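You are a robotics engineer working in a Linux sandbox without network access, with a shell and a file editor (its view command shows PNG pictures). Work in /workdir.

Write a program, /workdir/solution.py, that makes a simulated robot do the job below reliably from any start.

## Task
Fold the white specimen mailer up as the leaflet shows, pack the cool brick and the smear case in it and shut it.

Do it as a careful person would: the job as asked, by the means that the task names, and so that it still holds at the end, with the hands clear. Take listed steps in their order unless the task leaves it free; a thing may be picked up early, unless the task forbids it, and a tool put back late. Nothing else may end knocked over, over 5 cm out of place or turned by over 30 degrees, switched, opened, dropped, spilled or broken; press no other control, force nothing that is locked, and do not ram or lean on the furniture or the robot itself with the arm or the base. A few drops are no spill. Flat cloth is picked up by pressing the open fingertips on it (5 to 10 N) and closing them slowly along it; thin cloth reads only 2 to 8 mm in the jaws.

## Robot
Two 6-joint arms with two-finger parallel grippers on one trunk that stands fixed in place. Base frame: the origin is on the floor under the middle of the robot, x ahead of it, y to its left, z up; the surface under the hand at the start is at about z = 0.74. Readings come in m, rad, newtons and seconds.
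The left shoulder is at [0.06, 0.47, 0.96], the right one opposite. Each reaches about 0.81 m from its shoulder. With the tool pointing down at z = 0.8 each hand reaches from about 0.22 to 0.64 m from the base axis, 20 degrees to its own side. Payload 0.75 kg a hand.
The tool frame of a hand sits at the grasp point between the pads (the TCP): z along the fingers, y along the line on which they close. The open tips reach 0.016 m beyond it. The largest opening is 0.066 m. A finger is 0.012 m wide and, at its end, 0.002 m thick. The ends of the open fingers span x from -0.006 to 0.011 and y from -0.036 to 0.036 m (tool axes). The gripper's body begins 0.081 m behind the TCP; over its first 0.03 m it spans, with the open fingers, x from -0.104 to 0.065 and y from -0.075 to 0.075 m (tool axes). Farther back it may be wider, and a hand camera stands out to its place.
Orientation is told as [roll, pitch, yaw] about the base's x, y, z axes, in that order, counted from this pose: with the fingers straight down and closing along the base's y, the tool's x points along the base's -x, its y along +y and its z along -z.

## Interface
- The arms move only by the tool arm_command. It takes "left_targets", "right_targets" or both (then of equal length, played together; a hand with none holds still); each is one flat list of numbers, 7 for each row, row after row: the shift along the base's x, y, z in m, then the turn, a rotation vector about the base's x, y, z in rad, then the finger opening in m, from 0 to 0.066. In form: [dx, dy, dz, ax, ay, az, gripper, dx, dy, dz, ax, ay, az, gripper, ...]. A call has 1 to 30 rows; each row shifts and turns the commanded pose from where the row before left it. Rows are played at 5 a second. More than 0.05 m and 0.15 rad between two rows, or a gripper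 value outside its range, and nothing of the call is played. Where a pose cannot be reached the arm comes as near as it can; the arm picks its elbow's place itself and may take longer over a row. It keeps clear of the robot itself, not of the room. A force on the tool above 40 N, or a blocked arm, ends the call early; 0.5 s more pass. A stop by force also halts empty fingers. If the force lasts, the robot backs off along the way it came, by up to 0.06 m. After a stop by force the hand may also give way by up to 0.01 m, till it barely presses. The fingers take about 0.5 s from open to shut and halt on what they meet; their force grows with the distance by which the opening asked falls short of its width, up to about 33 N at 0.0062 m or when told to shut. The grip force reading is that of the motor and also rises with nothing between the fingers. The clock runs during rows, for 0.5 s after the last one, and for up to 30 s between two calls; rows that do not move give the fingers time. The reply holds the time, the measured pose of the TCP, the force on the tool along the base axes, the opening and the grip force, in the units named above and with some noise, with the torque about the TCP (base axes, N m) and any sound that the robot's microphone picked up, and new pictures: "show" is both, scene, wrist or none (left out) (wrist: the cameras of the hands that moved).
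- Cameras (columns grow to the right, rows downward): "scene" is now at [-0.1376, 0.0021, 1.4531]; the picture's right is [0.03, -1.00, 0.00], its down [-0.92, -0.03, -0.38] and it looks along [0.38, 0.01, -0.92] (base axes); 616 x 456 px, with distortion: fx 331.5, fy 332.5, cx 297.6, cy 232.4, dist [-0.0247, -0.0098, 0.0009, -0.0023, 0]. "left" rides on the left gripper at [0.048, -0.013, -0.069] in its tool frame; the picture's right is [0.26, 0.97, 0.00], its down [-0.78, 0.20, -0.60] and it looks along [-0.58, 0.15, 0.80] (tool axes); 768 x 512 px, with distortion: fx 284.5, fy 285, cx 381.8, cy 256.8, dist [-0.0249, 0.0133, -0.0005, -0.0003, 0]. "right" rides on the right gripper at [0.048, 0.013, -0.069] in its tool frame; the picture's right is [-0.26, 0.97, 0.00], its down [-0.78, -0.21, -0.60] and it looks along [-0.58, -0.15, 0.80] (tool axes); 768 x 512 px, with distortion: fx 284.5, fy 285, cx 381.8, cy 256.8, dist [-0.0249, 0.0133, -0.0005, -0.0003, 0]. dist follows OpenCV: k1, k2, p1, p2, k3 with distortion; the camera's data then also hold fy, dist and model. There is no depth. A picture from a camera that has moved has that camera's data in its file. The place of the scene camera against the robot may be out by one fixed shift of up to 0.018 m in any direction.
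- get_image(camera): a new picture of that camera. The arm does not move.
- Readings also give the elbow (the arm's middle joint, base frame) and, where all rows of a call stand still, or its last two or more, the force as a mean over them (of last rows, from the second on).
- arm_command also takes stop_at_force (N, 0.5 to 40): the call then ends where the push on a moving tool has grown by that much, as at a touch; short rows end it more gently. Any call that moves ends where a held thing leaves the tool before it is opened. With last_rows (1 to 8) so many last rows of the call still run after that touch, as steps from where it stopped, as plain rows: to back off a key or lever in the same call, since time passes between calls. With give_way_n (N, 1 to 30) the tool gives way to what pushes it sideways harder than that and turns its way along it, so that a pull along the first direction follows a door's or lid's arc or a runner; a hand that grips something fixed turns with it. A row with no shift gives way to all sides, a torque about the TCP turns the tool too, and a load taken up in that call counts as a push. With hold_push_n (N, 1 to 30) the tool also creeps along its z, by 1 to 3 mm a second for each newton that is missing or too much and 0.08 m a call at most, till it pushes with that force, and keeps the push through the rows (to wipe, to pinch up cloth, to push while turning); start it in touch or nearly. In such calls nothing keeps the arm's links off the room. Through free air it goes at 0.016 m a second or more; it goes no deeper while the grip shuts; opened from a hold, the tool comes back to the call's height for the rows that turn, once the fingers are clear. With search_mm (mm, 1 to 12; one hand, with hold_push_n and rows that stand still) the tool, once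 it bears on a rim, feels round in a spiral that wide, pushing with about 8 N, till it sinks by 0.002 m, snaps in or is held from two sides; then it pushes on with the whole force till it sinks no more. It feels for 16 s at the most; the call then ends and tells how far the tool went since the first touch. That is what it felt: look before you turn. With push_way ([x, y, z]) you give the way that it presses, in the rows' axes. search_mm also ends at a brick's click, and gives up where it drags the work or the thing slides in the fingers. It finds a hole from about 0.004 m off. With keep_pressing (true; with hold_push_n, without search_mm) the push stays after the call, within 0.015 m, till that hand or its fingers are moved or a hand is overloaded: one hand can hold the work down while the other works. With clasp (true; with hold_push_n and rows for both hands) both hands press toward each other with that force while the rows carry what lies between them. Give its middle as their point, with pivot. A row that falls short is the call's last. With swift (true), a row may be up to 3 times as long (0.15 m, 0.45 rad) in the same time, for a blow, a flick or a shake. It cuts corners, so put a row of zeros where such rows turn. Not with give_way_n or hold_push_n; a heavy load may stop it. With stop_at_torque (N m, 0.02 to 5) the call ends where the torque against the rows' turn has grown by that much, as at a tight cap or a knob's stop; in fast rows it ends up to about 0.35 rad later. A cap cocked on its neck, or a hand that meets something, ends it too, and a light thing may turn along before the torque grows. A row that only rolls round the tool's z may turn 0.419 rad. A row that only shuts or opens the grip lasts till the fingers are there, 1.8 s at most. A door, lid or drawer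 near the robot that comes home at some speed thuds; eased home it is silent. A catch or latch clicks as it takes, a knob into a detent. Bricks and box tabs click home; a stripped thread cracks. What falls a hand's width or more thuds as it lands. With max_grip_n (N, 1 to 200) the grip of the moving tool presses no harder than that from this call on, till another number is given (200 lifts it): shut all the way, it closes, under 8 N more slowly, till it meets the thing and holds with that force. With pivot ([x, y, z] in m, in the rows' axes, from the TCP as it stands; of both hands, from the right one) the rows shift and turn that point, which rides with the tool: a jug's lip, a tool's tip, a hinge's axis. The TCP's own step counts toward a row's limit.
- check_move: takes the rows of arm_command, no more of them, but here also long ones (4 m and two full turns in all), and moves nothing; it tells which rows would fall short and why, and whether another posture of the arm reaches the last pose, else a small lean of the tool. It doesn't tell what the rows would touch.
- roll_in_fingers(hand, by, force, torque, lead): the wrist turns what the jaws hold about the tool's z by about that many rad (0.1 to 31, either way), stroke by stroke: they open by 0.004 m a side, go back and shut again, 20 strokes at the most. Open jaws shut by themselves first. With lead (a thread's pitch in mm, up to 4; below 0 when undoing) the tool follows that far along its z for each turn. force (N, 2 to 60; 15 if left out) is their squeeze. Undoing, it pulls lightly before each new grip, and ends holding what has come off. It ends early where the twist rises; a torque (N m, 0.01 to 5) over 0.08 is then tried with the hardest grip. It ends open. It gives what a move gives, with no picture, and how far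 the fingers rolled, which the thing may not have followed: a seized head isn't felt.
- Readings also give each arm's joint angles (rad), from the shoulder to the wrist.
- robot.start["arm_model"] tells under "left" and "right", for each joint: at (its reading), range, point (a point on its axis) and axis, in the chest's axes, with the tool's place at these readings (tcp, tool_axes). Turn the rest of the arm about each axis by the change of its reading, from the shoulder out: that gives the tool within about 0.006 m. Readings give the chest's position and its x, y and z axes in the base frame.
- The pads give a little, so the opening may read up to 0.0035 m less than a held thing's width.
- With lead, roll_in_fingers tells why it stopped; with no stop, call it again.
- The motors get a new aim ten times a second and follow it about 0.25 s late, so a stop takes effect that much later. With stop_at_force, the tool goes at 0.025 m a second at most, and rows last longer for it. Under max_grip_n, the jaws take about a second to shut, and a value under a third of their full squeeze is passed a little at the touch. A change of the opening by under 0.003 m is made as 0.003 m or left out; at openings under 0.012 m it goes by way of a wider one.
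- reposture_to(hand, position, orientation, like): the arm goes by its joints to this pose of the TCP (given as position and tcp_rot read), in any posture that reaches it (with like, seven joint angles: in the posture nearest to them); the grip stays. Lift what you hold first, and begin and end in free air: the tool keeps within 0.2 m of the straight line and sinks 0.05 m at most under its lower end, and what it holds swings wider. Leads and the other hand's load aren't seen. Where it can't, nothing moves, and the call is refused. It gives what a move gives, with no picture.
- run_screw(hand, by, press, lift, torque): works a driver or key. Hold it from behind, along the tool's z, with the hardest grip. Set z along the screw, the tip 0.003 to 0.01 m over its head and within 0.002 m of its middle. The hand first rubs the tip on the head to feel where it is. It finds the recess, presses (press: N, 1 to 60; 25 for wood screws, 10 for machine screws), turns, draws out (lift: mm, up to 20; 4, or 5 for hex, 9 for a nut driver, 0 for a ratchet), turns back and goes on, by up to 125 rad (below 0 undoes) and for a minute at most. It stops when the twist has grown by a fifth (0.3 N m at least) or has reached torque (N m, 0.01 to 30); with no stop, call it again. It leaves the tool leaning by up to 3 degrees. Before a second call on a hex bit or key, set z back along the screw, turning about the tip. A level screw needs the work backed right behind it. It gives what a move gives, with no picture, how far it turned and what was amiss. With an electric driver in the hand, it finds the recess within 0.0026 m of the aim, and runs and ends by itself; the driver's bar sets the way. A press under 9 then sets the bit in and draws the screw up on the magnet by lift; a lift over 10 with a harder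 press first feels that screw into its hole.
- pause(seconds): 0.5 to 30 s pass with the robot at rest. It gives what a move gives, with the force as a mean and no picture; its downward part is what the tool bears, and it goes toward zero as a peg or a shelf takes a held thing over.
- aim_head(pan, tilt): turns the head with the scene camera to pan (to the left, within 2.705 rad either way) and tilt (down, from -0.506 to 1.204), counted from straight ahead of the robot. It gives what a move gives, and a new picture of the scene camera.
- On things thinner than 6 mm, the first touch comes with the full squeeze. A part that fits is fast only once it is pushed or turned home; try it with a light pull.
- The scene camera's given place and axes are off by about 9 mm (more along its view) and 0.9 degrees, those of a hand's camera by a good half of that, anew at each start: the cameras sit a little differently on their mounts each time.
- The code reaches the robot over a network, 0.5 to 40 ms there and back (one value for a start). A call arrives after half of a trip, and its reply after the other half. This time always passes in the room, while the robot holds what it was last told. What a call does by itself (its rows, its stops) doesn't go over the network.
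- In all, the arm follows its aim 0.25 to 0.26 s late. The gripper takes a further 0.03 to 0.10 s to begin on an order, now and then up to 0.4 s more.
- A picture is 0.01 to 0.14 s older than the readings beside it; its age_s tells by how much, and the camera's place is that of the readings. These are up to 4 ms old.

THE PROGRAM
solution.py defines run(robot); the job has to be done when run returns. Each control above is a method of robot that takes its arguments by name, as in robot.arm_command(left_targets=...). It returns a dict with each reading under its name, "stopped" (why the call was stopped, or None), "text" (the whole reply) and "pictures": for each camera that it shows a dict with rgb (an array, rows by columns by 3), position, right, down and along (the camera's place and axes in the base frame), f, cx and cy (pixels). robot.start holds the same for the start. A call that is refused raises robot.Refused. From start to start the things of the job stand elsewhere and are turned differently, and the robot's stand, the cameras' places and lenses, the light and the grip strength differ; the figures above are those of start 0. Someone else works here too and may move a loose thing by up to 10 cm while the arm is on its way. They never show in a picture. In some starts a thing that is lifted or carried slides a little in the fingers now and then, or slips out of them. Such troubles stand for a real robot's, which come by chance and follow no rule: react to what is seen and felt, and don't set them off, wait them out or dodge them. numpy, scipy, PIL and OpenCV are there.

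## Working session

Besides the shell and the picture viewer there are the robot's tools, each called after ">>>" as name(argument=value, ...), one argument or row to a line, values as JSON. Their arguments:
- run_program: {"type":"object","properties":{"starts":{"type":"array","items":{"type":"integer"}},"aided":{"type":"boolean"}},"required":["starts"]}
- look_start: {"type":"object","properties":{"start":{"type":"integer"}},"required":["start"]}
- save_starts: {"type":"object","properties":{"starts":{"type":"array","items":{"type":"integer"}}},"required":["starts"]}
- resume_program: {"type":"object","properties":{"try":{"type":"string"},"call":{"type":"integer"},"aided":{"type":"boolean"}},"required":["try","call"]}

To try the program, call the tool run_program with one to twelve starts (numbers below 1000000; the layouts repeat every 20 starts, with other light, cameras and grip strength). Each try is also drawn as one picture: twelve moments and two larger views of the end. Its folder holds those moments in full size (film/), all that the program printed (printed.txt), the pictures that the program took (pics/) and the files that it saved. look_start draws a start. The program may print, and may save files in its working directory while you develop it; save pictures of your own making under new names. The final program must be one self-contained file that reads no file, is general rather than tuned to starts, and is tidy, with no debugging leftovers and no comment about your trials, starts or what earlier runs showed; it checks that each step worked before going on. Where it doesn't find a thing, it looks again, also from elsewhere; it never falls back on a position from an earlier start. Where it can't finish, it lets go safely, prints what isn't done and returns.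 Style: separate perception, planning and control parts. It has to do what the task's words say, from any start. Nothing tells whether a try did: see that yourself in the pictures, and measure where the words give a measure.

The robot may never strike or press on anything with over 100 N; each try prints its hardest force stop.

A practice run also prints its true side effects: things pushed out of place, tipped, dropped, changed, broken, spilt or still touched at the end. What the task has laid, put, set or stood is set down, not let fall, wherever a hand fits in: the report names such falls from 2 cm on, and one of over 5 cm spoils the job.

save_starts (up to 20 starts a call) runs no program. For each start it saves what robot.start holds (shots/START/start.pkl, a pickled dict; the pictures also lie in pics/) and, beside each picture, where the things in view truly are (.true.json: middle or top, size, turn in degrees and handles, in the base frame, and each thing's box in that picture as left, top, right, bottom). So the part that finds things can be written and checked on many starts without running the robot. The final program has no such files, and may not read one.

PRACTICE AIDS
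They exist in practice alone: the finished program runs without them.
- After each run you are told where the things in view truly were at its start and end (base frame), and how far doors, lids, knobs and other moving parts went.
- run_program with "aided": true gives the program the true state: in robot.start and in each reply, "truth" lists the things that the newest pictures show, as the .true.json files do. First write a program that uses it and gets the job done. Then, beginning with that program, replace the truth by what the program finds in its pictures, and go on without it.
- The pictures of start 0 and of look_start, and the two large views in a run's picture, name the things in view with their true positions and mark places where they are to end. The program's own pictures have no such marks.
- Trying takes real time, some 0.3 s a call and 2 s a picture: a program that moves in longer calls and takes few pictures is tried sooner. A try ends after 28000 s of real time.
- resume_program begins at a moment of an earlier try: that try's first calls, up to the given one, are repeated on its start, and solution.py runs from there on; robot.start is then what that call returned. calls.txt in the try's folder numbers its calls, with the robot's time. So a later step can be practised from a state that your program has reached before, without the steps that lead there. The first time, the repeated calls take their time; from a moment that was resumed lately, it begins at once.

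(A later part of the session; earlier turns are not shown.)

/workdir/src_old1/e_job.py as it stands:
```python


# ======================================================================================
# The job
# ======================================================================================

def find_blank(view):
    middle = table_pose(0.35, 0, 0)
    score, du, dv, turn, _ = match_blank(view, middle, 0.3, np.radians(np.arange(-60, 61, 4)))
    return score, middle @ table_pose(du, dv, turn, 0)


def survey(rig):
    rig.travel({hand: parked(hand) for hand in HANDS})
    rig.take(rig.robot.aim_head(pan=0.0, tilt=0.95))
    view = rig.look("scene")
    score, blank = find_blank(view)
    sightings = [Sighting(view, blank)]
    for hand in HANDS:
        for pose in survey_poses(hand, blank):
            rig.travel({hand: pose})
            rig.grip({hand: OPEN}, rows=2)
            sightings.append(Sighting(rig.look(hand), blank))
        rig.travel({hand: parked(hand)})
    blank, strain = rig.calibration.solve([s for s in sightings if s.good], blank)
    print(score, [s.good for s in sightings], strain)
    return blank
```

```bash
cd /workdir && sed -n 1,330p src/f_fold.py
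```

```text
# ======================================================================================
# The folds
# ======================================================================================

PRYING_PLACE = (0.305, 0.02, np.radians(-15))
FOLDING_PLACE = (0.405, 0.0, 0.0)


class Folder(Workbench):
    """One attempt at each fold. Card keeps about 0.6 of a bend, so all creases are bent far beyond square."""

    # ---- moving the mailer ----

    def inspect(self, *creases):
        """Stands back and measures; again if the mailer is found far from where it was thought to be."""
        for _ in range(3):
            expected = self.mailer.pose
            try:
                self.stand_back(*HANDS)
            except Setback:
                self.withdraw()
                with suppress(Setback):
                    self.park()
                    self.stand_back(*HANDS)
            with suppress(Setback):
                self.measure(*creases)
                if self.mailer.pose.near(expected, 0.04, 0.25):
                    return
        raise Unfinished("keep the mailer in view")

    def bring_to(self, place, distance=9 * MM, angle=0.06):
        goal = table_pose(*place, self.mailer.pose.p[2])
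        for _ in range(4):
            if self.mailer.pose.near(goal, distance, angle):
                return
            if self.angles["left outer"] < 10:
                self.drag(goal)
            else:
                self.carry(goal)
            self.inspect()

    def drag(self, goal):
        """Drags the mailer with a fingertip of each hand, on its side flap if that is flat and else on the base."""
        start = self.mailer.pose
        u, lean = (30, 8) if self.angles["front"] < 10 else (-12, -8)
        spots = {hand: touching(mm(u, s * (125 if self.angles[f"{hand} outer"] < 10 else 37), CARD / MM),
                                attitude(lean, 17 * s, 90 * s)) for hand, s in SIDE.items()}
        for hand in HANDS:
            self.move(hand, (start @ spots[hand]).shifted(mm(0, 0, 25)), 0.0)
        self.confirm_place()
        rises = self.land({hand: start @ spots[hand] for hand in HANDS}, 7)
        spots = {hand: spot.shifted((0, 0, rises[hand])) for hand, spot in spots.items()}
        pulls = {hand: 3 * unit((goal @ spot).p - (start @ spot).p) for hand, spot in spots.items()}
        self.rig.follow({hand: [start.toward(goal, share) @ spots[hand] for share in (0.02, 0.33, 0.66, 1, 1)] for hand in HANDS},
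                        step=5 * MM, pushes={hand: [pulls[hand] + (0, 0, -7)] * 4 + [(0, 0, -4)] for hand in HANDS})
        self.mailer.pose = goal
        self.lift_off(*HANDS)

    def carry(self, goal):
        """Slides the mailer by its finished right wall."""
        grip = self.pinch_wall("right")
        self.rig.follow({"right": [self.mailer.pose.toward(goal, share) @ grip for share in (0.5, 1)]}, step=4 * MM)
        self.mailer.pose = goal
        self.let_go_wall("right")

    # ---- front and back walls ----

    def crease_back(self):
        """Gets the lid off the table; once it is, bends the back wall up by the lid's right wing."""
        self.bring_to(PRYING_PLACE)
        if (panel_poses(self.angles)["right wing"] @ mm(170, -136, 0))[2] < 9 * MM:
            return self.pry_lid()
        self.scoop_wing()
        self.lead("right", [wing_pinch(back, 6, twist) for back, twist in ((45, 10), (55, 25), (65, 30), (78, 30))], 6)
        self.angles.update(back=40, lid=6)
        self.wait(8)
        self.lead("right", [wing_pinch(60, 6, 10), wing_pinch(45, 6)], 6)
        self.leave_wing()
        self.lift_off("left")

    def hold_middle(self):
        self.hold("left", -8, 10, attitude(-5, 22, 90), force=11)

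    def pry_lid(self):
        """Buckles the lid up by pushing on the rim of its right wing, so that the wing stays off the table."""
        R, spot, outward = attitude(8, -22, 70), mm(211, -108, 0), rot_z(-0.34)[:, 0]
        corner = lowest_corner(R, OPEN, (1, 0, 0))

        def rim(back):
            return panel_poses({"back": back, "lid": min(0.8 * back, 10 + 0.2 * back)})["lid"] @ spot

        beside = placed(spot + 6 * MM * outward, R, corner)
        self.move("right", self.mailer.pose @ beside.shifted(mm(0, 0, 30)), OPEN)
        self.hold_middle()
        rise = self.land({"right": self.mailer.pose @ beside}, 3)["right"]

        def follow_rim(knots, step, weight=0):
            self.lead_braced("right", [placed(rim(back) + (0, 0, rise), R, corner) for back, _ in knots], step,
                             [force * unit(mm(56.5, -40, 0) - rim(back)) - (0, 0, weight) for back, force in knots])

        follow_rim([(0, 8)] * 2, 2, 3.5)
        follow_rim([(3, 8), (6, 8), (10, 8), (15, 7), (20, 6), (26, 5), (32, 4), (38, 3)], 5)
        self.note("pried")
        self.wait(4)
        follow_rim([(30, 1), (22, 0), (14, 0)], 8)
        self.slide("right", *(mm((0, 0, 0), (22, -8, 0), (25, -45, 0)) @ self.mailer.pose.R.T))
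        self.angles.update(back=10, lid=5)
        self.lift_off("left")

    def scoop_wing(self):
        """Scoops the raised wing up with the lower finger and pinches it."""
        def tip(v, z):
            return placed(mm(178, v, z), attitude(0, -58, 0), mm(3.5, -33, 16.5))

        self.move("right", self.mailer.pose @ tip(-175, 25), OPEN)
        self.hold_middle()
        self.lead("right", [tip(-165, 9), tip(-150, 4.5)], 5, free=True)
        self.lead("right", [tip(-123, 4.5)], 5)
        scoop = [(5, 12, 5, 17, 25, 66), (12, 15, 8, 20, 15, 66), (20, 18, 10, 25, 8, 66), (26, 18, 10, 30, 0, 26),
                 (32, 16, 8, 30, 0, 8)]
        self.lead("right", [wing_pinch(back, lid, 0, wing, 0, depth, ramp, width * MM)
                            for back, lid, wing, depth, ramp, width in scoop], 5, openings=[row[-1] * MM for row in scoop])
        self.pinch("right")

    def reach_wing(self):
        """Brings the open right hand beside the lid's right wing; gives the pose that has the wing between the jaws."""
        back, lid = self.angles["back"], self.angles["lid"]
        around = wing_pinch(back, lid, ramp=np.interp(back + lid, (45, 65), (25, 0)), opening=0.0)
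        self.move("right", self.mailer.pose @ around.shifted(mm(0, -55, 0)), 0.06)
        return around

    def pinch_wing(self, around):
        back, lid = self.angles["back"], self.angles["lid"]
        self.lead("right", [around], 8, free=True)
        self.lead("right", [wing_pinch(max(back, 52), lid, opening=0.0)], 6, openings=[0.012])
        self.pinch("right")

    def leave_wing(self):
        self.rig.grip({"right": 0.062})
        self.slide("right", *(mm((0, -45, 0), (-30, -70, 40)) @ self.mailer.pose.R.T))

    def hold_flap(self):
        self.hold("left", 0, 175, attitude(0, 28, 90), OPEN)

    def crease_front(self):
        """Holds the front wall on the table and tips the rest of the mailer up, which creases that wall."""
        self.bring_to(FOLDING_PLACE)
        around = self.reach_wing()
        self.hold("left", -78, -20, attitude(-22, 10, -90))
        self.pinch_wing(around)
        self.lead("right", [wing_pinch(44, 6, twist, front=front)
                            for front, twist in ((10, 5), (20, 5), (35, 10), (45, 10), (53, 12), (63, 12))], 8)
        self.note("tipped")
        self.wait(12)
        self.lead("right", [wing_pinch(44, 6, front=front) for front in (55, 45, 35)], 8)
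        self.lift_off("left")
        self.angles["front"] = 38
        self.move("left", rpy_pose((0.30, 0.30, 0.98), 0, 0, -1.2))
        self.lead("right", [wing_pinch(back, 6, front=front) for front, back in ((25, 44), (12, 46), (0, 49))], 8)
        self.angles.update(front=32, back=42)
        self.leave_wing()

    def press_home(self, hand, pose, push):
        """Presses till the hand has sunk to the pose, since card gives way slowly, and lets the crease take."""
        for harder in np.arange(1.0, 2.3, 0.12):
            self.lead(hand, [pose], 2, [harder * np.array(push)])
            self.wait(1.5)
            if self.trail(hand)[2] < 1.5 * MM:
                break
        self.note("home", harder)
        self.lead(hand, [pose], 2, [0.6 * harder * np.array(push)])
        self.wait(8)

    def fold_back(self, further):
        """Presses the back wall far over with the upright lid."""
        self.bring_to(FOLDING_PLACE)
        around = self.reach_wing()
        self.hold_flap()
        self.pinch_wing(around)
        self.lead("right", [wing_pinch(*row) for row in ((70, 6, 5), (100, 6, 16), (120, -2, 28))
                            if row[0] > min(self.angles["back"], 110)], 7)
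        self.check_pinch("right")
        self.angles.update({"back": 87, "lid": -25, "left back ear": -18, "right back ear": -18})
        knots = [(127, -17, 20, 12), (134, -35, 10, 9), (141, -50, 5, 7)]
        self.lead("right", [wing_pinch(*row[:3]) for row in knots], 3, [(0, 0, -row[3]) for row in knots])
        self.press_home("right", wing_pinch(151 + further, -55, 6 + further), (0, 0, -8))
        self.lead("right", [wing_pinch(*row) for row in ((135, -47), (110, -38))], 8)
        self.leave_wing()
        self.lift_off("left")

    def fold_front(self, further):
        """Pushes the front wall far over."""
        self.bring_to(FOLDING_PLACE)
        self.hold_flap()
        start = self.angles["front"]
        first = front_push(start, -16, 0.056)
        self.move("right", self.mailer.pose @ first.shifted(mm(-8, 0, 25)), 0.056)
        self.lead("right", [first.shifted(mm(-8, 0, 0)), first.shifted(mm(-2, 0, 0))], 6, free=True)
        knots = [(angle, -18, 0.056, 4, angle) for angle in (36, 50, 65, 80, 95) if angle > start]
        knots += [(110, -22, 0.05, 4, 115), (125, -25, 0.04, 5, 135), (138, -28, 0.035, 8, 152)]
        self.lead("right", [front_push(*row[:3]) for row in knots], 5,
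                  [force * rot_y(np.radians(way))[:, 2] for *_, force, way in knots], [row[2] for row in knots])
        self.angles.update({"front": 88, "left front ear": -13, "right front ear": -13})
        self.press_home("right", front_push(150 + further, -28, 0.035), (2.6, 0, -9.7))
        self.lead("right", [front_push(*row, 0.035) for row in ((125, -25), (110, -22), (95, -20), (75, -20))], 10)
        self.slide("right", mm(0, 0, 40))
        self.lift_off("left")

    def square_walls(self, further):
        """Nudges the walls upright again: folding the ears in leaves them leaning out."""
        self.bring_to(FOLDING_PLACE, 20 * MM, 0.12)
        self.hold_flap()
        if self.angles["front"] < 87:
            first = front_push(self.angles["front"] - 5, -12, 0.05)
            self.move("right", self.mailer.pose @ first.shifted(mm(-5, 0, 25)), 0.05)
            self.lead("right", [first.shifted(mm(-5, 0, 0))], 6, free=True)
            self.lead("right", [front_push(93 + further, -12, 0.05)], 3, [(1.5, 0, 0)])
            self.lead("right", [first, first.shifted(mm(0, 0, 30))], 8, free=True)
            self.angles["front"] = 89
        if self.angles["back"] < 87:
            lid = self.angles["lid"]
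            self.lead("right", [self.reach_wing()], 8, free=True)
            self.lead("right", [wing_pinch(94 + further, lid + 12, opening=0.06)], 4)
            self.lead("right", [wing_pinch(90, lid, opening=0.0)], 8, free=True)
            self.angles["back"] = 88
            self.leave_wing()
        self.lift_off("left")

    # ---- ears ----

    # Where the fingertip touches an ear, and rows of: the ear's angle, the hand's lean toward u and outward, its yaw.
    EAR_SWEEPS = {
        "back": ((78, 139), [(-38, 12, 54, 90), (-10, 3, 48, 90), (25, -6, 42, 90), (50, -14, 26, 85), (75, -24, 12, 80),
                             (100, -31, 5, 85), (130, -33, 3, 90), (156, -33, 3, 90)]),
        "front": ((-80, 140), [(-38, 2, 45, 90), (30, 0, 45, 90), (70, 0, 38, 90), (100, 0, 22, 90), (130, 0, 8, 90),
                               (159, 0, 3, 90)]),
    }

    def fold_ears(self, hand, further):
        self.bring_to(FOLDING_PLACE)
        other, s = OTHER[hand], -SIDE[hand]
        self.hold(other, 0, 120 * s, attitude(0, 28 * s, 90 * s), OPEN, 16)
        for wall in ("back", "front"):
            if self.angles[f"{hand} {wall} ear"] < 85:
                self.fold_ear(hand, wall, further)
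        self.lift_off(other)

    def fold_ear(self, hand, wall, further):
        """Sweeps an ear far in with a fingertip."""
        s, ear = SIDE[hand], f"{hand} {wall} ear"
        (u, v), knots = self.EAR_SWEEPS[wall]

        def touch(angle, lean_u, lean_v, yaw):
            return against({**self.angles, wall: 87, ear: angle}, ear, (u, s * v), attitude(lean_u, s * lean_v, -s * yaw))

        deepest, *last = knots[-1]
        path = [touch(*row) for row in between(knots, 3)[:-1] if row[0] > self.angles[ear] - 36]
        self.move(hand, self.mailer.pose @ path[0] @ Pose(mm(0, 0, -40)), 0.0)
        self.lead(hand, path[:1], 8, free=True)
        self.lead(hand, path[1:] + [touch(deepest + further, *last)], 5)
        self.angles[ear] = 90
        self.wait(10)
        self.lead(hand, [touch(135, *last), touch(110, *last), touch(110, *last) @ Pose(mm(0, 0, -50))], 10, free=True)

    # ---- side walls ----

    def hold_base(self, hand):
        self.bring_to(FOLDING_PLACE, 20 * MM, 0.12)
        s = SIDE[hand]
        self.hold(hand, -16, 37 * s, attitude(0, 19 * s, 90 * s))

    def pry_flap(self, hand):
        """Buckles a side flap up by pushing on its end, so that the end stays off the table."""
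        s, inner = SIDE[hand], f"{hand} inner"
        out, R = np.array([0, s, 0.0]), attitude(0, 18 * s, 0)

        def rim(outer, rest):
            return under_edge(flap_angles(hand, outer, rest / 2, rest / 2), inner, (0, s * 220.4), R, 0.04, out)

        def push(outer, rest):
            return 7 * unit(s * mm(0, 98, 0) - rim(outer, rest) @ lowest_corner(R, 0.04, out))

        self.hold_base(OTHER[hand])
        beside = self.mailer.pose @ rim(0, 0).shifted(7 * MM * out)
        self.move(hand, beside.shifted(mm(0, 0, 20)), 0.04)
        level = (0, 0, self.land({hand: beside}, 3)[hand])
        self.lead_braced(hand, [rim(0, 0).shifted(level)] * 3, 2, [(0, -7 * s, -2)])
        arc = ((2, 3), (4, 9), (6, 16), (5, 24), (3, 32), (1, 40), (0, 48))
        self.lead_braced(hand, [rim(*row).shifted(level) for row in arc], 3, [push(*row) for row in arc])
        self.angles.update(flap_angles(hand, 0, 8, 10))
        self.wait(3)
        self.note("pried")
        self.lead_braced(hand, [rim(*arc[-1])] * 2, 6, [(0, 0, 0)])
        self.slide(hand, self.mailer.pose.R @ (0.03 * out))
        self.lift_off(OTHER[hand])

    def raise_flap(self, hand):
        """Slips a finger under the flap's end and lifts the outer wall up against the ears."""
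        s, inner = SIDE[hand], f"{hand} inner"
        out, R = np.array([0, s, 0.0]), attitude(0, 42 * s, 0)

        def tip(v, z):
            return placed(mm(0, s * v, z), R, lowest_corner(R, 0.04, out))

        def touch(*angles):
            return against(flap_angles(hand, *angles), inner, (-5, s * 208), R, 0.04, out)

        self.hold_base(OTHER[hand])
        self.move(hand, self.mailer.pose @ tip(240, 25), 0.04)
        self.lead(hand, [tip(231, 9), tip(228, 4)], 4, free=True)
        self.lead(hand, [tip(205, 4)], 3, [-2 * out])
        self.lead(hand, [touch(*row) for row in ((5, 18, 6), (20, 20, 8), (40, 21, 9), (55, 21, 9), (70, 21, 9), (85, 21, 9),
                                                 (90, 26, 12), (90, 36, 15))], 7)
        self.angles.update(flap_angles(hand, 48, 14, 16))
        self.wait(5)
        self.lead(hand, [touch(*row) for row in ((85, 24, 7), (60, 22, 5), (35, 18, 3))], 12, free=True)
        self.draw_back(hand, 0.03)
        self.lift_off(OTHER[hand])

    def is_rolled(self, hand):
        return self.angles[f"{hand} outer"] > 82 and self.angles[f"{hand} inner"] > 85

    def close_side(self, hand):
        """Rolls a side flap in; once it is in, latches it."""
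        if self.is_rolled(hand):
            return self.latch_flap(hand)
        if min(self.angles["front"], self.angles["back"]) < 81:
            return self.square_walls(0)
```

```bash
cd /workdir && sed -n 330,525p src/f_fold.py
```

```text
            return self.square_walls(0)
        self.hold_base(OTHER[hand])
        self.rig.sounds.clear()
        self.roll_flap(hand)
        self.hook_flap(hand)

    def roll_flap(self, hand):
        """Rolls the inner wall over and down with one finger while the other backs the outer wall."""
        s, outer, inner = SIDE[hand], f"{hand} outer", f"{hand} inner"
        inward = np.array([0, -s, 0.0])

        def touch(*row):
            R = attitude(-18, s * row[3], 0)
            return against(flap_angles(hand, *row[:3]), inner, (-12, s * 208), R, 0.056, inward)

        def astride(v, z, outside, lean=0):
            R, opening = attitude(-18, s * lean, 0), (outside - v) * MM / np.cos(np.radians(lean))
            return placed(mm(-12, s * v, z), R, lowest_corner(R, opening, inward)), opening

        if self.angles[inner] < 40:
            path = [touch(*row) for row in ((35, 18, 3, 15), (60, 24, 8, 15), (88, 25, 9, 15), (90, 38, 15, 15),
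                                            (90, 55, 15, 15), (90, 70, 15, 10))]
            self.move(hand, self.mailer.pose @ path[0].shifted(mm(0, 0, 25)), 0.056)
            self.lead(hand, path[:1], 8, free=True)
            self.lead(hand, path[1:], 6)
        else:
            pose, opening = astride(50, 64, 101, 18)
            pose = panel_poses({outer: 90})[outer].inverse() @ pose
            walls = [panel_poses({outer: angle})[outer] for angle in np.linspace(min(self.angles[outer], 80) - 8, 90, 5)]
            self.move(hand, self.mailer.pose @ walls[0] @ pose @ Pose(mm(0, 0, -45)), opening)
            self.lead(hand, [walls[0] @ pose], 6)
            self.note("astride")
            self.lead(hand, [wall @ pose for wall in walls], 4, [0.6 * k * wall.R[:, 2] for k, wall in enumerate(walls)])
            self.note("upright")
        knots = [(47, 54, 100.6, 8), (52, 38, 101, 5), (55, 26, 104), (61, 15, 104), (68, 7, 102), (76, 5, 101), (85, 6, 100)]
        poses, openings = zip(*[astride(*row) for row in knots])
        self.lead(hand, poses, 3, openings=openings)
        self.angles.update(flap_angles(hand, 90, 81, 99))
        self.note("down")

    def hook_flap(self, hand):
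        """Grips the double wall and rocks the hand inward, which shears the inner wall's tabs down into their slots."""
        self.lead(hand, [wall_grip(hand, 33)], 6, openings=[0.016], free=True)
        self.rig.grip({hand: 0.0}, max_grip_n=20)
        self.lift_off(OTHER[hand])
        self.stand_back(OTHER[hand])
        self.lead(hand, [wall_grip(hand, 33, rock) for rock in (0, 9, 18)], 2, [(0, 0, -10)])
        self.note("rocked")
        self.relax(hand)
        self.rig.grip({hand: 0.028}, max_grip_n=200)
        self.lead(hand, [wall_grip(hand, 45), wall_grip(hand, 85)], 10, openings=[0.034], free=True)

    def latch_flap(self, hand):
        """Presses on the inner wall's top till both tabs have clicked."""
        self.bear_on_wall(hand, 0, 85, 62)
        for force in (15, 19, 23, 27):
            self.note("pressed")
            if self.rig.sounds.count("click") < 2:
                self.rig.follow({hand: [self.rig.goal(hand)] * 2}, pushes={hand: (0, 0, -force)})
        self.lift_off(hand)

    # ---- packing ----

    def set_aside(self, item):
        """Moves an item out of the room that the folding needs."""
        self.pick(item)
        hand = item.hand
        others = [other.pose.p for other in self.items if other.pose is not None]
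        spots = [table_pose(x, 0.44 * SIDE[hand], turn, self.mailer.pose.p[2])
                 for x in (0.36, 0.30, 0.44, 0.50) for turn in np.radians(np.arange(0, 360, 30))]
        spot = max((spot for spot in spots if all(np.linalg.norm(spot.p - p) > 0.11 for p in others)),
                   key=lambda spot: min(0.4, *(ease(hand, (spot @ item.grip).shifted((0, 0, z))) for z in (0, 0.08)))
                   - 0.02 * (spot @ item.grip).gap(self.rig.tool(hand))[1] - abs(spot.p[0] - 0.36))
        self.slide(hand, mm(0, 0, 35))
        self.move(hand, (spot @ item.grip).shifted(mm(0, 0, 30)))
        self.set_down(item, spot)

    def pack(self, item):
        """Lays an item in the middle of the mailer, on what is in there already, with its length from side to side."""
        self.pick(item)
        hand = item.hand
        self.slide(hand, mm(0, 0, 85))
        self.check_load(hand, item)
        self.stand_back(OTHER[hand])
        self.measure()
        u, v, level = -MM, 0.0, CARD
        for below in filter(self.is_packed, self.items):
            u, v = np.clip((self.mailer.pose.inverse() @ below.pose.p)[:2], mm(-7, -20), mm(5, 20))
            level += below.size[2]
        spot = max((table_pose(u, v, turn, level) for turn in (-np.pi / 2, np.pi / 2)),
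                   key=lambda spot: -SIDE[hand] * (spot @ item.grip).R[1, 2])
        tool = spot @ item.grip
        self.approach(hand, tool.shifted(mm(-8, 0, 85)), None)
        self.check_load(hand, item)
        self.lead(hand, [tool.shifted(mm(-4, 0, 45)), tool.shifted(mm(0, 0, 18))], 8, free=True)
        self.set_down(item, self.mailer.pose @ spot)

    def is_packed(self, item):
        return item.pose is not None and (np.abs(self.mailer.pose.inverse() @ item.pose.p)[:2] < mm(42, 62)).all()

    # ---- the lid ----

    def turn_flap(self, hand, name, grip, deepest, rest):
        """Pinches a flap of the lid with the hand at `grip` (in the flat blank) and turns it about its crease."""
        def pinch(angle):
            return panel_poses({**self.angles, name: angle})[name] @ grip

        start, away = self.angles[name], Pose(mm(0, 0, -55))
        self.move(hand, self.mailer.pose @ pinch(start) @ away, 0.06)
        self.lead(hand, [pinch(start)], 8, free=True)
        self.pinch(hand)
        self.lead(hand, [pinch(angle) for angle in np.linspace(start, deepest, 9)[1:]], 8)
        self.angles[name] = rest
        self.wait(6)
        self.lead(hand, [pinch(angle) for angle in np.linspace(deepest, rest, 4)[1:]], 10)
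        self.rig.grip({hand: 0.03})
        self.lead(hand, [pinch(rest) @ away], 10, free=True)

    def hold_wall(self, hand):
        self.bring_to(FOLDING_PLACE, 20 * MM, 0.1)
        self.lead(hand, [self.pinch_wall(hand)], 2, [(0, 0, -8)])

    def fold_tuck(self, further):
        self.hold_wall("left")
        grip = placed(mm(243, -50, 1.4), rot_z(np.radians(30)) @ attitude(0, -90, 180))
        self.turn_flap("right", "tuck", grip, 115 + further, 66)
        self.let_go_wall("left")

    def fold_wing(self, hand, further):
        """Turns a wing in, then squeezes it far over toward the lid."""
        s, wing = SIDE[hand], f"{hand} wing"
        self.hold_wall(OTHER[hand])
        R = attitude(0, 90 * s, 0)
        if self.angles[wing] < 50:
            self.turn_flap(hand, wing, placed(mm(162, s * 111, 1.4), rot_z(np.radians(-46 * s)) @ R), 104, 58)
        lid = panel_poses(self.angles)["lid"]

        def pad(v, z, opening):
            return lid @ placed(mm(178, s * v, z), R, TIP + (0, np.sign(R[2, 1]) * opening * MM / 2, 0))

        def go(knots, step, free=False):
            self.lead(hand, [pad(*row) for row in knots], step, openings=[row[2] * MM for row in knots], free=free)

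        squeezed = 2 + 49.4 * np.sin(np.radians(157 + further))
        self.move(hand, self.mailer.pose @ pad(150, 26, 60), 0.06)
        go([(125, 26, 60)], 8, True)
        go([(105, 28, 60), (92, 34, 60), (78, 36, 56), (50, 33, 45), (36, 31, 38)], 5)
        go([(36, squeezed, squeezed)], 3)
        self.angles[wing] = 91
        self.wait(6)
        go([(36, 45, 48), (45, 61, 66), (45, 61, 66), (150, 61, 66)], 8, True)
        self.let_go_wall(OTHER[hand])

    def shut_lid(self):
        """Pulls the lid down with one finger while the other turns the tuck flap in behind the front wall."""
        def hand_attitude(lid, tilt):
            return rot_y(np.radians(-tilt)) @ attitude(0, np.interp(lid, (0, 50), (35, 6)), -90)

        def pull(lid, tilt, opening=OPEN):
            return against({**self.angles, "lid": lid}, "lid", (212, 0), hand_attitude(lid, tilt), opening, (1, 0, 0))

        def astride(lid, tuck, depth):
            poses = panel_poses({**self.angles, "lid": lid, "tuck": tuck})
            behind, before = poses["lid"] @ mm(210, 0, 0), poses["tuck"] @ mm(TUCK_U / MM + depth, 0, 0)
            across = behind - before
            R, opening = hand_attitude(lid, np.degrees(np.arctan2(across[2], across[0]))), np.linalg.norm(across)
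            return placed(before, R, lowest_corner(R, opening, (-1, 0, 0))), opening

        self.bring_to(FOLDING_PLACE, 20 * MM, 0.1)
        self.bear_on_wall("right", -15, 92, 68)
        start = self.angles["lid"]
        first = pull(start - 10, 0)
        self.move("left", self.mailer.pose @ first @ Pose(mm(0, 0, -70)), OPEN)
        self.lead("left", [first], 8, free=True)
        self.angles["back"] = 89
        if start < 68:
            arc = [lid for lid in (0, 15, 30, 45) if lid > start] + [54]
            self.lead("left", [pull(lid, 0) for lid in arc], 6, [-2.3 * rot_y(np.radians(-lid))[:, 0] for lid in arc])
            self.angles["lid"] = 40
            self.note("pulled")
            poses, openings = zip(*[astride(54, *row) for row in ((66, 34), (85, 36), (100, 36), (116, 36))])
            self.lead("left", poses, 4, [(-1, 0, -2), (1, 0, -3), (1.5, 0, -3), (1.8, 0, -3)], openings)
            self.note("turned")
            push = self.insist("left")
            self.note("insisted", push)
            poses, openings = zip(*[astride(*row) for row in ((62, 114, 33), (70, 104, 27), (76, 94, 20))])
            self.lead("left", poses, 3, [push * (0.7, 0.7, 1), (0.5, 0, -2.5), (0, 0, -2)], openings)
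            self.note("entered")
        self.lead("left", [pull(78, 20, 0.06), pull(82, 10, 0.06)], 5, [(0, 0, -1.5)], [0.06])
        push = self.insist("left") * (1, 1, 0)
        self.note("low", push)
        self.angles.update(lid=90, tuck=88)
        self.lift_off("right")
        self.lead("left", [pull(91, 5, 0.06)] * 2, 4, [push - (0, 0, 4), push - (0, 0, 10)])
        self.wait(4)
        self.lift_off("left")
```

```bash
cd /workdir && cat src/e_job.py
```

```text
# ======================================================================================
# Basic skills
# ======================================================================================

class Workbench:
    """The rig together with what is known of the things on the table: looking, and the basic moves."""

    def __init__(self, rig):
        self.rig = rig
        self.mailer = None                               # as last seen, and as the moves since should have left it
        self.last_seen = dict.fromkeys(CREASES, 0.0)     # its creases when it was last measured
        self.certainty = 0.0                             # the share of its edges that were then found
        self.items = [Item("cool brick", "blue", mm(100, 52, 16)), Item("smear case", "red", mm(84, 40, 16))]

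    @property
    def angles(self):
        return self.mailer.angles

    # ---- looking ----

    def find_blank(self):
        """The scene camera's view of the flat blank, and roughly where that lies."""
        middle = table_pose(0.35, 0, 0)
        for pan, tilt in ((0.0, 0.95), (0.35, 1.05), (-0.35, 1.05)):
            self.rig.take(self.rig.robot.aim_head(pan=pan, tilt=tilt))
            self.wait(0.5)
            view = self.rig.look("scene")
            _, du, dv, turn, _ = match_blank(view, middle, 0.3, np.radians(np.arange(-60, 61, 4)))
            blank = middle @ table_pose(du, dv, turn, 0)
            sighting = Sighting(view, blank)
            if sighting.good:
                return sighting, blank
        raise Setback("the flat mailer is not to be seen")

    def survey(self):
        """Finds the flat blank and uses it to calibrate the arms and the cameras."""
        rig = self.rig
        self.park()
        first, blank = self.find_blank()
        sightings = [first]
        for hand in HANDS:
            for pose in survey_poses(hand, blank):
                self.move(hand, pose, OPEN)
                self.wait(0.5)
                sightings.append(Sighting(rig.look(hand), blank))
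            self.move(hand, parked(hand))
        if Sighting(rig.look("scene"), blank).camera.inverse().gap(first.camera.inverse())[0] > 6 * MM:
            raise Setback("the mailer was moved")
        sightings = [sighting for sighting in sightings if sighting.good]
        blank, strains = rig.calibration.solve(sightings, blank)
        for arm in rig.arms.values():
            arm.restart()
        agreeing = [sighting.view.camera for sighting, strain in zip(sightings, strains) if strain < 3]
        self.note("strains", strains.round(1))
        if min(agreeing.count(hand) for hand in HANDS) < 4:
            raise Setback("the pictures of the mailer do not agree")
        self.mailer = Mailer(blank)

    def measure(self, *creases):
        """Updates the mailer's pose and the given creases from the scene camera and the hands that stand back."""
        cameras = [hand for hand in HANDS if self.rig.tool(hand).near(self.mailer.pose @ watching(hand), 0.08, 0.5)]
        views = [self.rig.look(camera) for camera in ("scene", *cameras)]
        mailer, self.certainty = track_mailer(views, shape_guesses(self.mailer, self.last_seen), creases)
        if self.certainty < 0.45:
            raise Setback("the mailer is not to be seen")
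        self.mailer, self.last_seen = mailer, dict(mailer.angles)

    def confirm_place(self):
        """Makes sure that nobody has moved the mailer while a hand was on its way."""
        mailer = locate_mailer(self.rig.look("scene"), self.mailer)
        if mailer is not None and not mailer.pose.near(self.mailer.pose, 5 * MM, 0.05):
            self.mailer = mailer
            raise Setback("the mailer was moved")

    def find(self, item):
        """Searches the table for an item with the scene camera, then with the hands' cameras."""
        self.park()
        for camera, pose in [("scene", None)] + [(hand, pose) for hand in HANDS for pose in lookout_poses(hand)]:
            if pose is not None:
                self.move(OTHER[camera], parked(OTHER[camera]))
                self.move(camera, pose)
            item.pose = locate_item(self.rig.look(camera), item, np.array([0.38, 0, TABLE_Z]), (0.16, 0.6))
            if item.pose is not None:
                return
        raise Setback(f"the {item.name} is not to be seen")

    # ---- moving through free air ----

    def room(self, hand, but=None):
        things = [thing for thing in [self.mailer, *self.items] if thing not in (None, but) and thing.pose is not None]
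        points = np.vstack([np.zeros((0, 3))] + [thing.points() for thing in things])
        other = OTHER[hand]
        return Room(hand, points, self.rig.joints(other), self.rig.arms[other].width)

    def move(self, hand, pose, opening=None):
        """Takes a hand to a pose, round everything that is in the way."""
        arm = self.rig.arms[hand]
        opening = arm.grip if opening is None else opening
        end = inverse(hand, pose)
        if end is None or joint_margin(end) < 0.04:
            raise Setback(f"the {hand} hand cannot reach {np.round(pose.p, 3)}")
        self.rig.swing(hand, plan_transit(self.room(hand), self.rig.joints(hand), end, max(opening, arm.width)), opening)

    def move_both(self, poses):
        """Opens the hands and takes them to their poses, first the one that has reached farther across."""
        for hand in sorted(poses, key=lambda hand: SIDE[hand] * (self.rig.tool(hand) @ mm(0, 0, -100) - poses[hand].p)[1]):
            if not self.rig.tool(hand).near(poses[hand], 0.02, 0.15):
                self.move(hand, poses[hand], None if self.load(hand) else OPEN)

    def stand_back(self, *hands):
        self.move_both({hand: self.mailer.pose @ watching(hand) for hand in hands})

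    def park(self):
        self.move_both({hand: parked(hand) for hand in HANDS})

    def slide(self, hand, *shifts):
        """Shifts a hand in straight lines, each shift counted from where it is now."""
        start = self.rig.goal(hand)
        self.rig.follow({hand: [start.shifted(shift) for shift in shifts]}, step=12 * MM, free=True)

    def draw_back(self, hand, distance):
        self.slide(hand, -distance * self.rig.goal(hand).R[:, 2])

    def withdraw(self):
        """After a setback: lets go of the card and takes the hands out of the work, the higher one first."""
        rig = self.rig
        for hand in sorted(HANDS, key=lambda hand: -rig.tool(hand).p[2]):
            arm = rig.arms[hand]
            arm.restart()
            if self.room(hand).gap(rig.joints(hand), arm.width) < 15 * MM:
                with suppress(Setback):
                    if arm.grip < arm.width - MM and not self.load(hand):
                        rig.grip({hand: arm.width + 0.015}, max_grip_n=200)
                    back = -rig.goal(hand).R[:, 2] + (0, 0, 0.2)
                    self.slide(hand, 0.01 * back, 0.065 * back)

    def wait(self, seconds):
        self.rig.take(self.rig.robot.pause(seconds=seconds))

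    # ---- touching ----

    def lead(self, hand, poses, step_mm, pushes=None, openings=None, free=False):
        """Leads one hand through poses given in the mailer's frame, as are the pushes."""
        frame = self.mailer.pose
        self.rig.follow({hand: [frame @ pose for pose in poses]}, None if openings is None else {hand: openings},
                        step_mm * MM, free, None if pushes is None else {hand: np.array(pushes) @ frame.R.T})

    def trail(self, hand):
        """How far a hand's fingertips are from where they were sent."""
        return self.rig.tool(hand) @ TIP - self.rig.goal(hand) @ TIP

    def relax(self, hand):
        self.rig.follow({hand: [self.rig.tool(hand)]})

    def insist(self, hand):
        """Pushes harder till a loaded hand no longer trails sideways, where the arm is soft; gives the push."""
        rig, goal = self.rig, self.rig.goal(hand)
        sideways = unit(np.cross((0, 0, 1), goal.p - shoulder(hand)))
        for _ in range(4):
            trail = self.trail(hand) @ sideways
            if abs(trail) < 1.5 * MM:
                break
            rig.follow({hand: [goal] * 2}, pushes={hand: rig.arms[hand].push - np.clip(200 * trail, -2, 2) * sideways})
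        return self.mailer.pose.R.T @ rig.arms[hand].push

    def land(self, poses, force):
        """Sets fingertips down from just above and presses; gives how far above its pose each hand came to rest."""
        rig, rises = self.rig, dict.fromkeys(poses, 0.0)
        rig.follow({hand: [pose.shifted(mm(0, 0, 6))] for hand, pose in poses.items()}, step=6 * MM, free=True)
        for share in (0.3, 1, 1, 1):
            rig.follow({hand: [pose.shifted((0, 0, rises[hand]))] * 3 for hand, pose in poses.items()}, step=2 * MM,
                       pushes={hand: [(0, 0, -share * force), (0, 0, -(1 + share) / 2 * force), (0, 0, -force)]
                               for hand in poses})
            rises = {hand: rise + self.trail(hand)[2] for hand, rise in rises.items()}
            if max(abs(self.trail(hand)[2]) for hand in poses) < MM:
                break
        for hand in poses:
            rig.arms[hand].holding = True
        self.note("landed", {hand: round(rise / MM, 1) for hand, rise in rises.items()})
        return rises

    def approach(self, hand, pose, opening):
        """Brings a hand to a pose in the frame of the mailer, which nothing holds yet."""
        self.move(hand, self.mailer.pose @ pose, opening)
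        self.confirm_place()

    def hold(self, hand, u, v, R, opening=0.0, force=13):
        """Holds the mailer down at a point of a panel that lies flat."""
        pose = touching(mm(u, v, CARD / MM), R, opening)
        self.approach(hand, pose.shifted(mm(0, 0, 25)), opening)
        self.land({hand: self.mailer.pose @ pose}, force)

    def bear_on_wall(self, hand, u, v, lean):
        """Presses on the top of a finished side wall with the side of a finger."""
        s = SIDE[hand]
        pose = touching(mm(u, v * s, 61.5), attitude(0, lean * s, 0))
        self.approach(hand, pose.shifted(mm(0, 5 * s, 22)), 0.0)
        self.land({hand: self.mailer.pose @ pose}, 11)

    def lead_braced(self, hand, poses, step_mm, pushes):
        """Leads a hand that pushes along the table, while the holding hand, soft sideways, leans against that push."""
        rig, holder, frame = self.rig, OTHER[hand], self.mailer.pose
        pushes, held = np.array(pushes) @ frame.R.T, rig.goal(holder)
        sideways = unit(np.cross((0, 0, 1), held.p - shoulder(holder)))
        braces = -0.45 * np.outer(pushes @ sideways, sideways) + rig.arms[holder].push * (0, 0, 1)
        rig.follow({hand: [frame @ pose for pose in poses], holder: [held]}, step=step_mm * MM,
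                   pushes={hand: pushes, holder: braces})

    def lift_off(self, *hands):
        start = {hand: self.rig.tool(hand) for hand in hands}
        self.rig.follow({hand: [self.rig.goal(hand), start[hand].shifted(mm(0, 0, 4)), start[hand].shifted(mm(0, 0, 25))]
                         for hand in hands}, step=10 * MM, free=True)

    def pinch(self, hand):
        """Shuts the jaws on a panel."""
        self.rig.grip({hand: 0.0})
        self.check_pinch(hand)

    def check_pinch(self, hand):
        if self.rig.arms[hand].width < 0.8 * MM:
            raise Setback(f"the {hand} hand does not hold the card")

    def pinch_wall(self, hand):
        """Holds the mailer by a finished side wall; gives the hand's pose in the mailer's frame."""
        pose = placed(mm(-22, SIDE[hand] * 95, 32), attitude(-28, 0, 0))
        self.approach(hand, pose @ Pose(mm(0, 0, -55)), 0.034)
        self.lead(hand, [pose], 8, free=True)
        self.pinch(hand)
        return pose

    def let_go_wall(self, hand):
        self.relax(hand)
        self.rig.grip({hand: 0.03})
        self.draw_back(hand, 0.055)

    # ---- carrying the items ----

    def load(self, hand):
        """The item that a hand carries, if it is still between the jaws."""
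        for item in self.items:
            if item.hand == hand:
                if abs(self.rig.arms[hand].width - item.size[1]) < 7 * MM:
                    return item
                item.hand = None
        return None

    def check_load(self, hand, item):
        if self.load(hand) is not item:
            raise Setback(f"the {item.name} is not in the jaws")

    def pick(self, item):
        """Takes an item from where it lies, unless a hand carries it already."""
        if item.hand and self.load(item.hand):
            return
        if item.pose is None:
            self.find(item)
        rig, hand = self.rig, "left" if item.pose.p[1] > 0 else "right"
        for _ in range(4):
            expected = item.pose
            lean, turn, tilt = choose_grip(self.room(hand, but=item), expected)
            grasp = expected @ block_grip(hand, lean, turn, tilt)
            self.move(hand, grasp.shifted(mm(0, 0, 80) + 0.025 * grasp.R[:, 0] * (1, 1, 0)), OPEN)
            self.look_at(item, hand)
            if item.pose.near(expected, 15 * MM, 0.2):
                break
        grasp = item.pose @ block_grip(hand, lean, turn, tilt)
        rig.follow({hand: [grasp.shifted(mm(0, 0, 65)), grasp.shifted(mm(0, 0, 25))]}, step=12 * MM, free=True)
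        rig.follow({hand: [grasp]}, step=4 * MM)
        rig.grip({hand: 0.0}, rows=2, max_grip_n=14)
        item.pose, item.hand, item.grip = None, hand, block_grip(hand, lean, turn)
        self.check_load(hand, item)

    def look_at(self, item, camera):
        """Updates the pose of an item from a camera that has it in view."""
        expected, item.pose = item.pose, locate_item(self.rig.look(camera), item, item.pose.p, 0.1)
        if item.pose is None:
            raise Setback(f"the {item.name} is not where it was")
        if item.pose.R[:, 0] @ expected.R[:, 0] < 0:
            item.pose = item.pose @ Pose(R=rot_z(np.pi))

    def set_down(self, item, pose):
        """Lowers a carried item from above `pose` till it rests, lets go of it and looks where it lies."""
        hand = item.hand
        self.check_load(hand, item)
        self.land({hand: pose @ item.grip}, 3)
        self.check_load(hand, item)
        self.rig.grip({hand: self.rig.arms[hand].width + 7 * MM}, max_grip_n=200)
        item.pose, item.hand = pose, None
        self.slide(hand, mm(0, 0, 30), mm(-8, 0, 80))
        self.look_at(item, hand)
```

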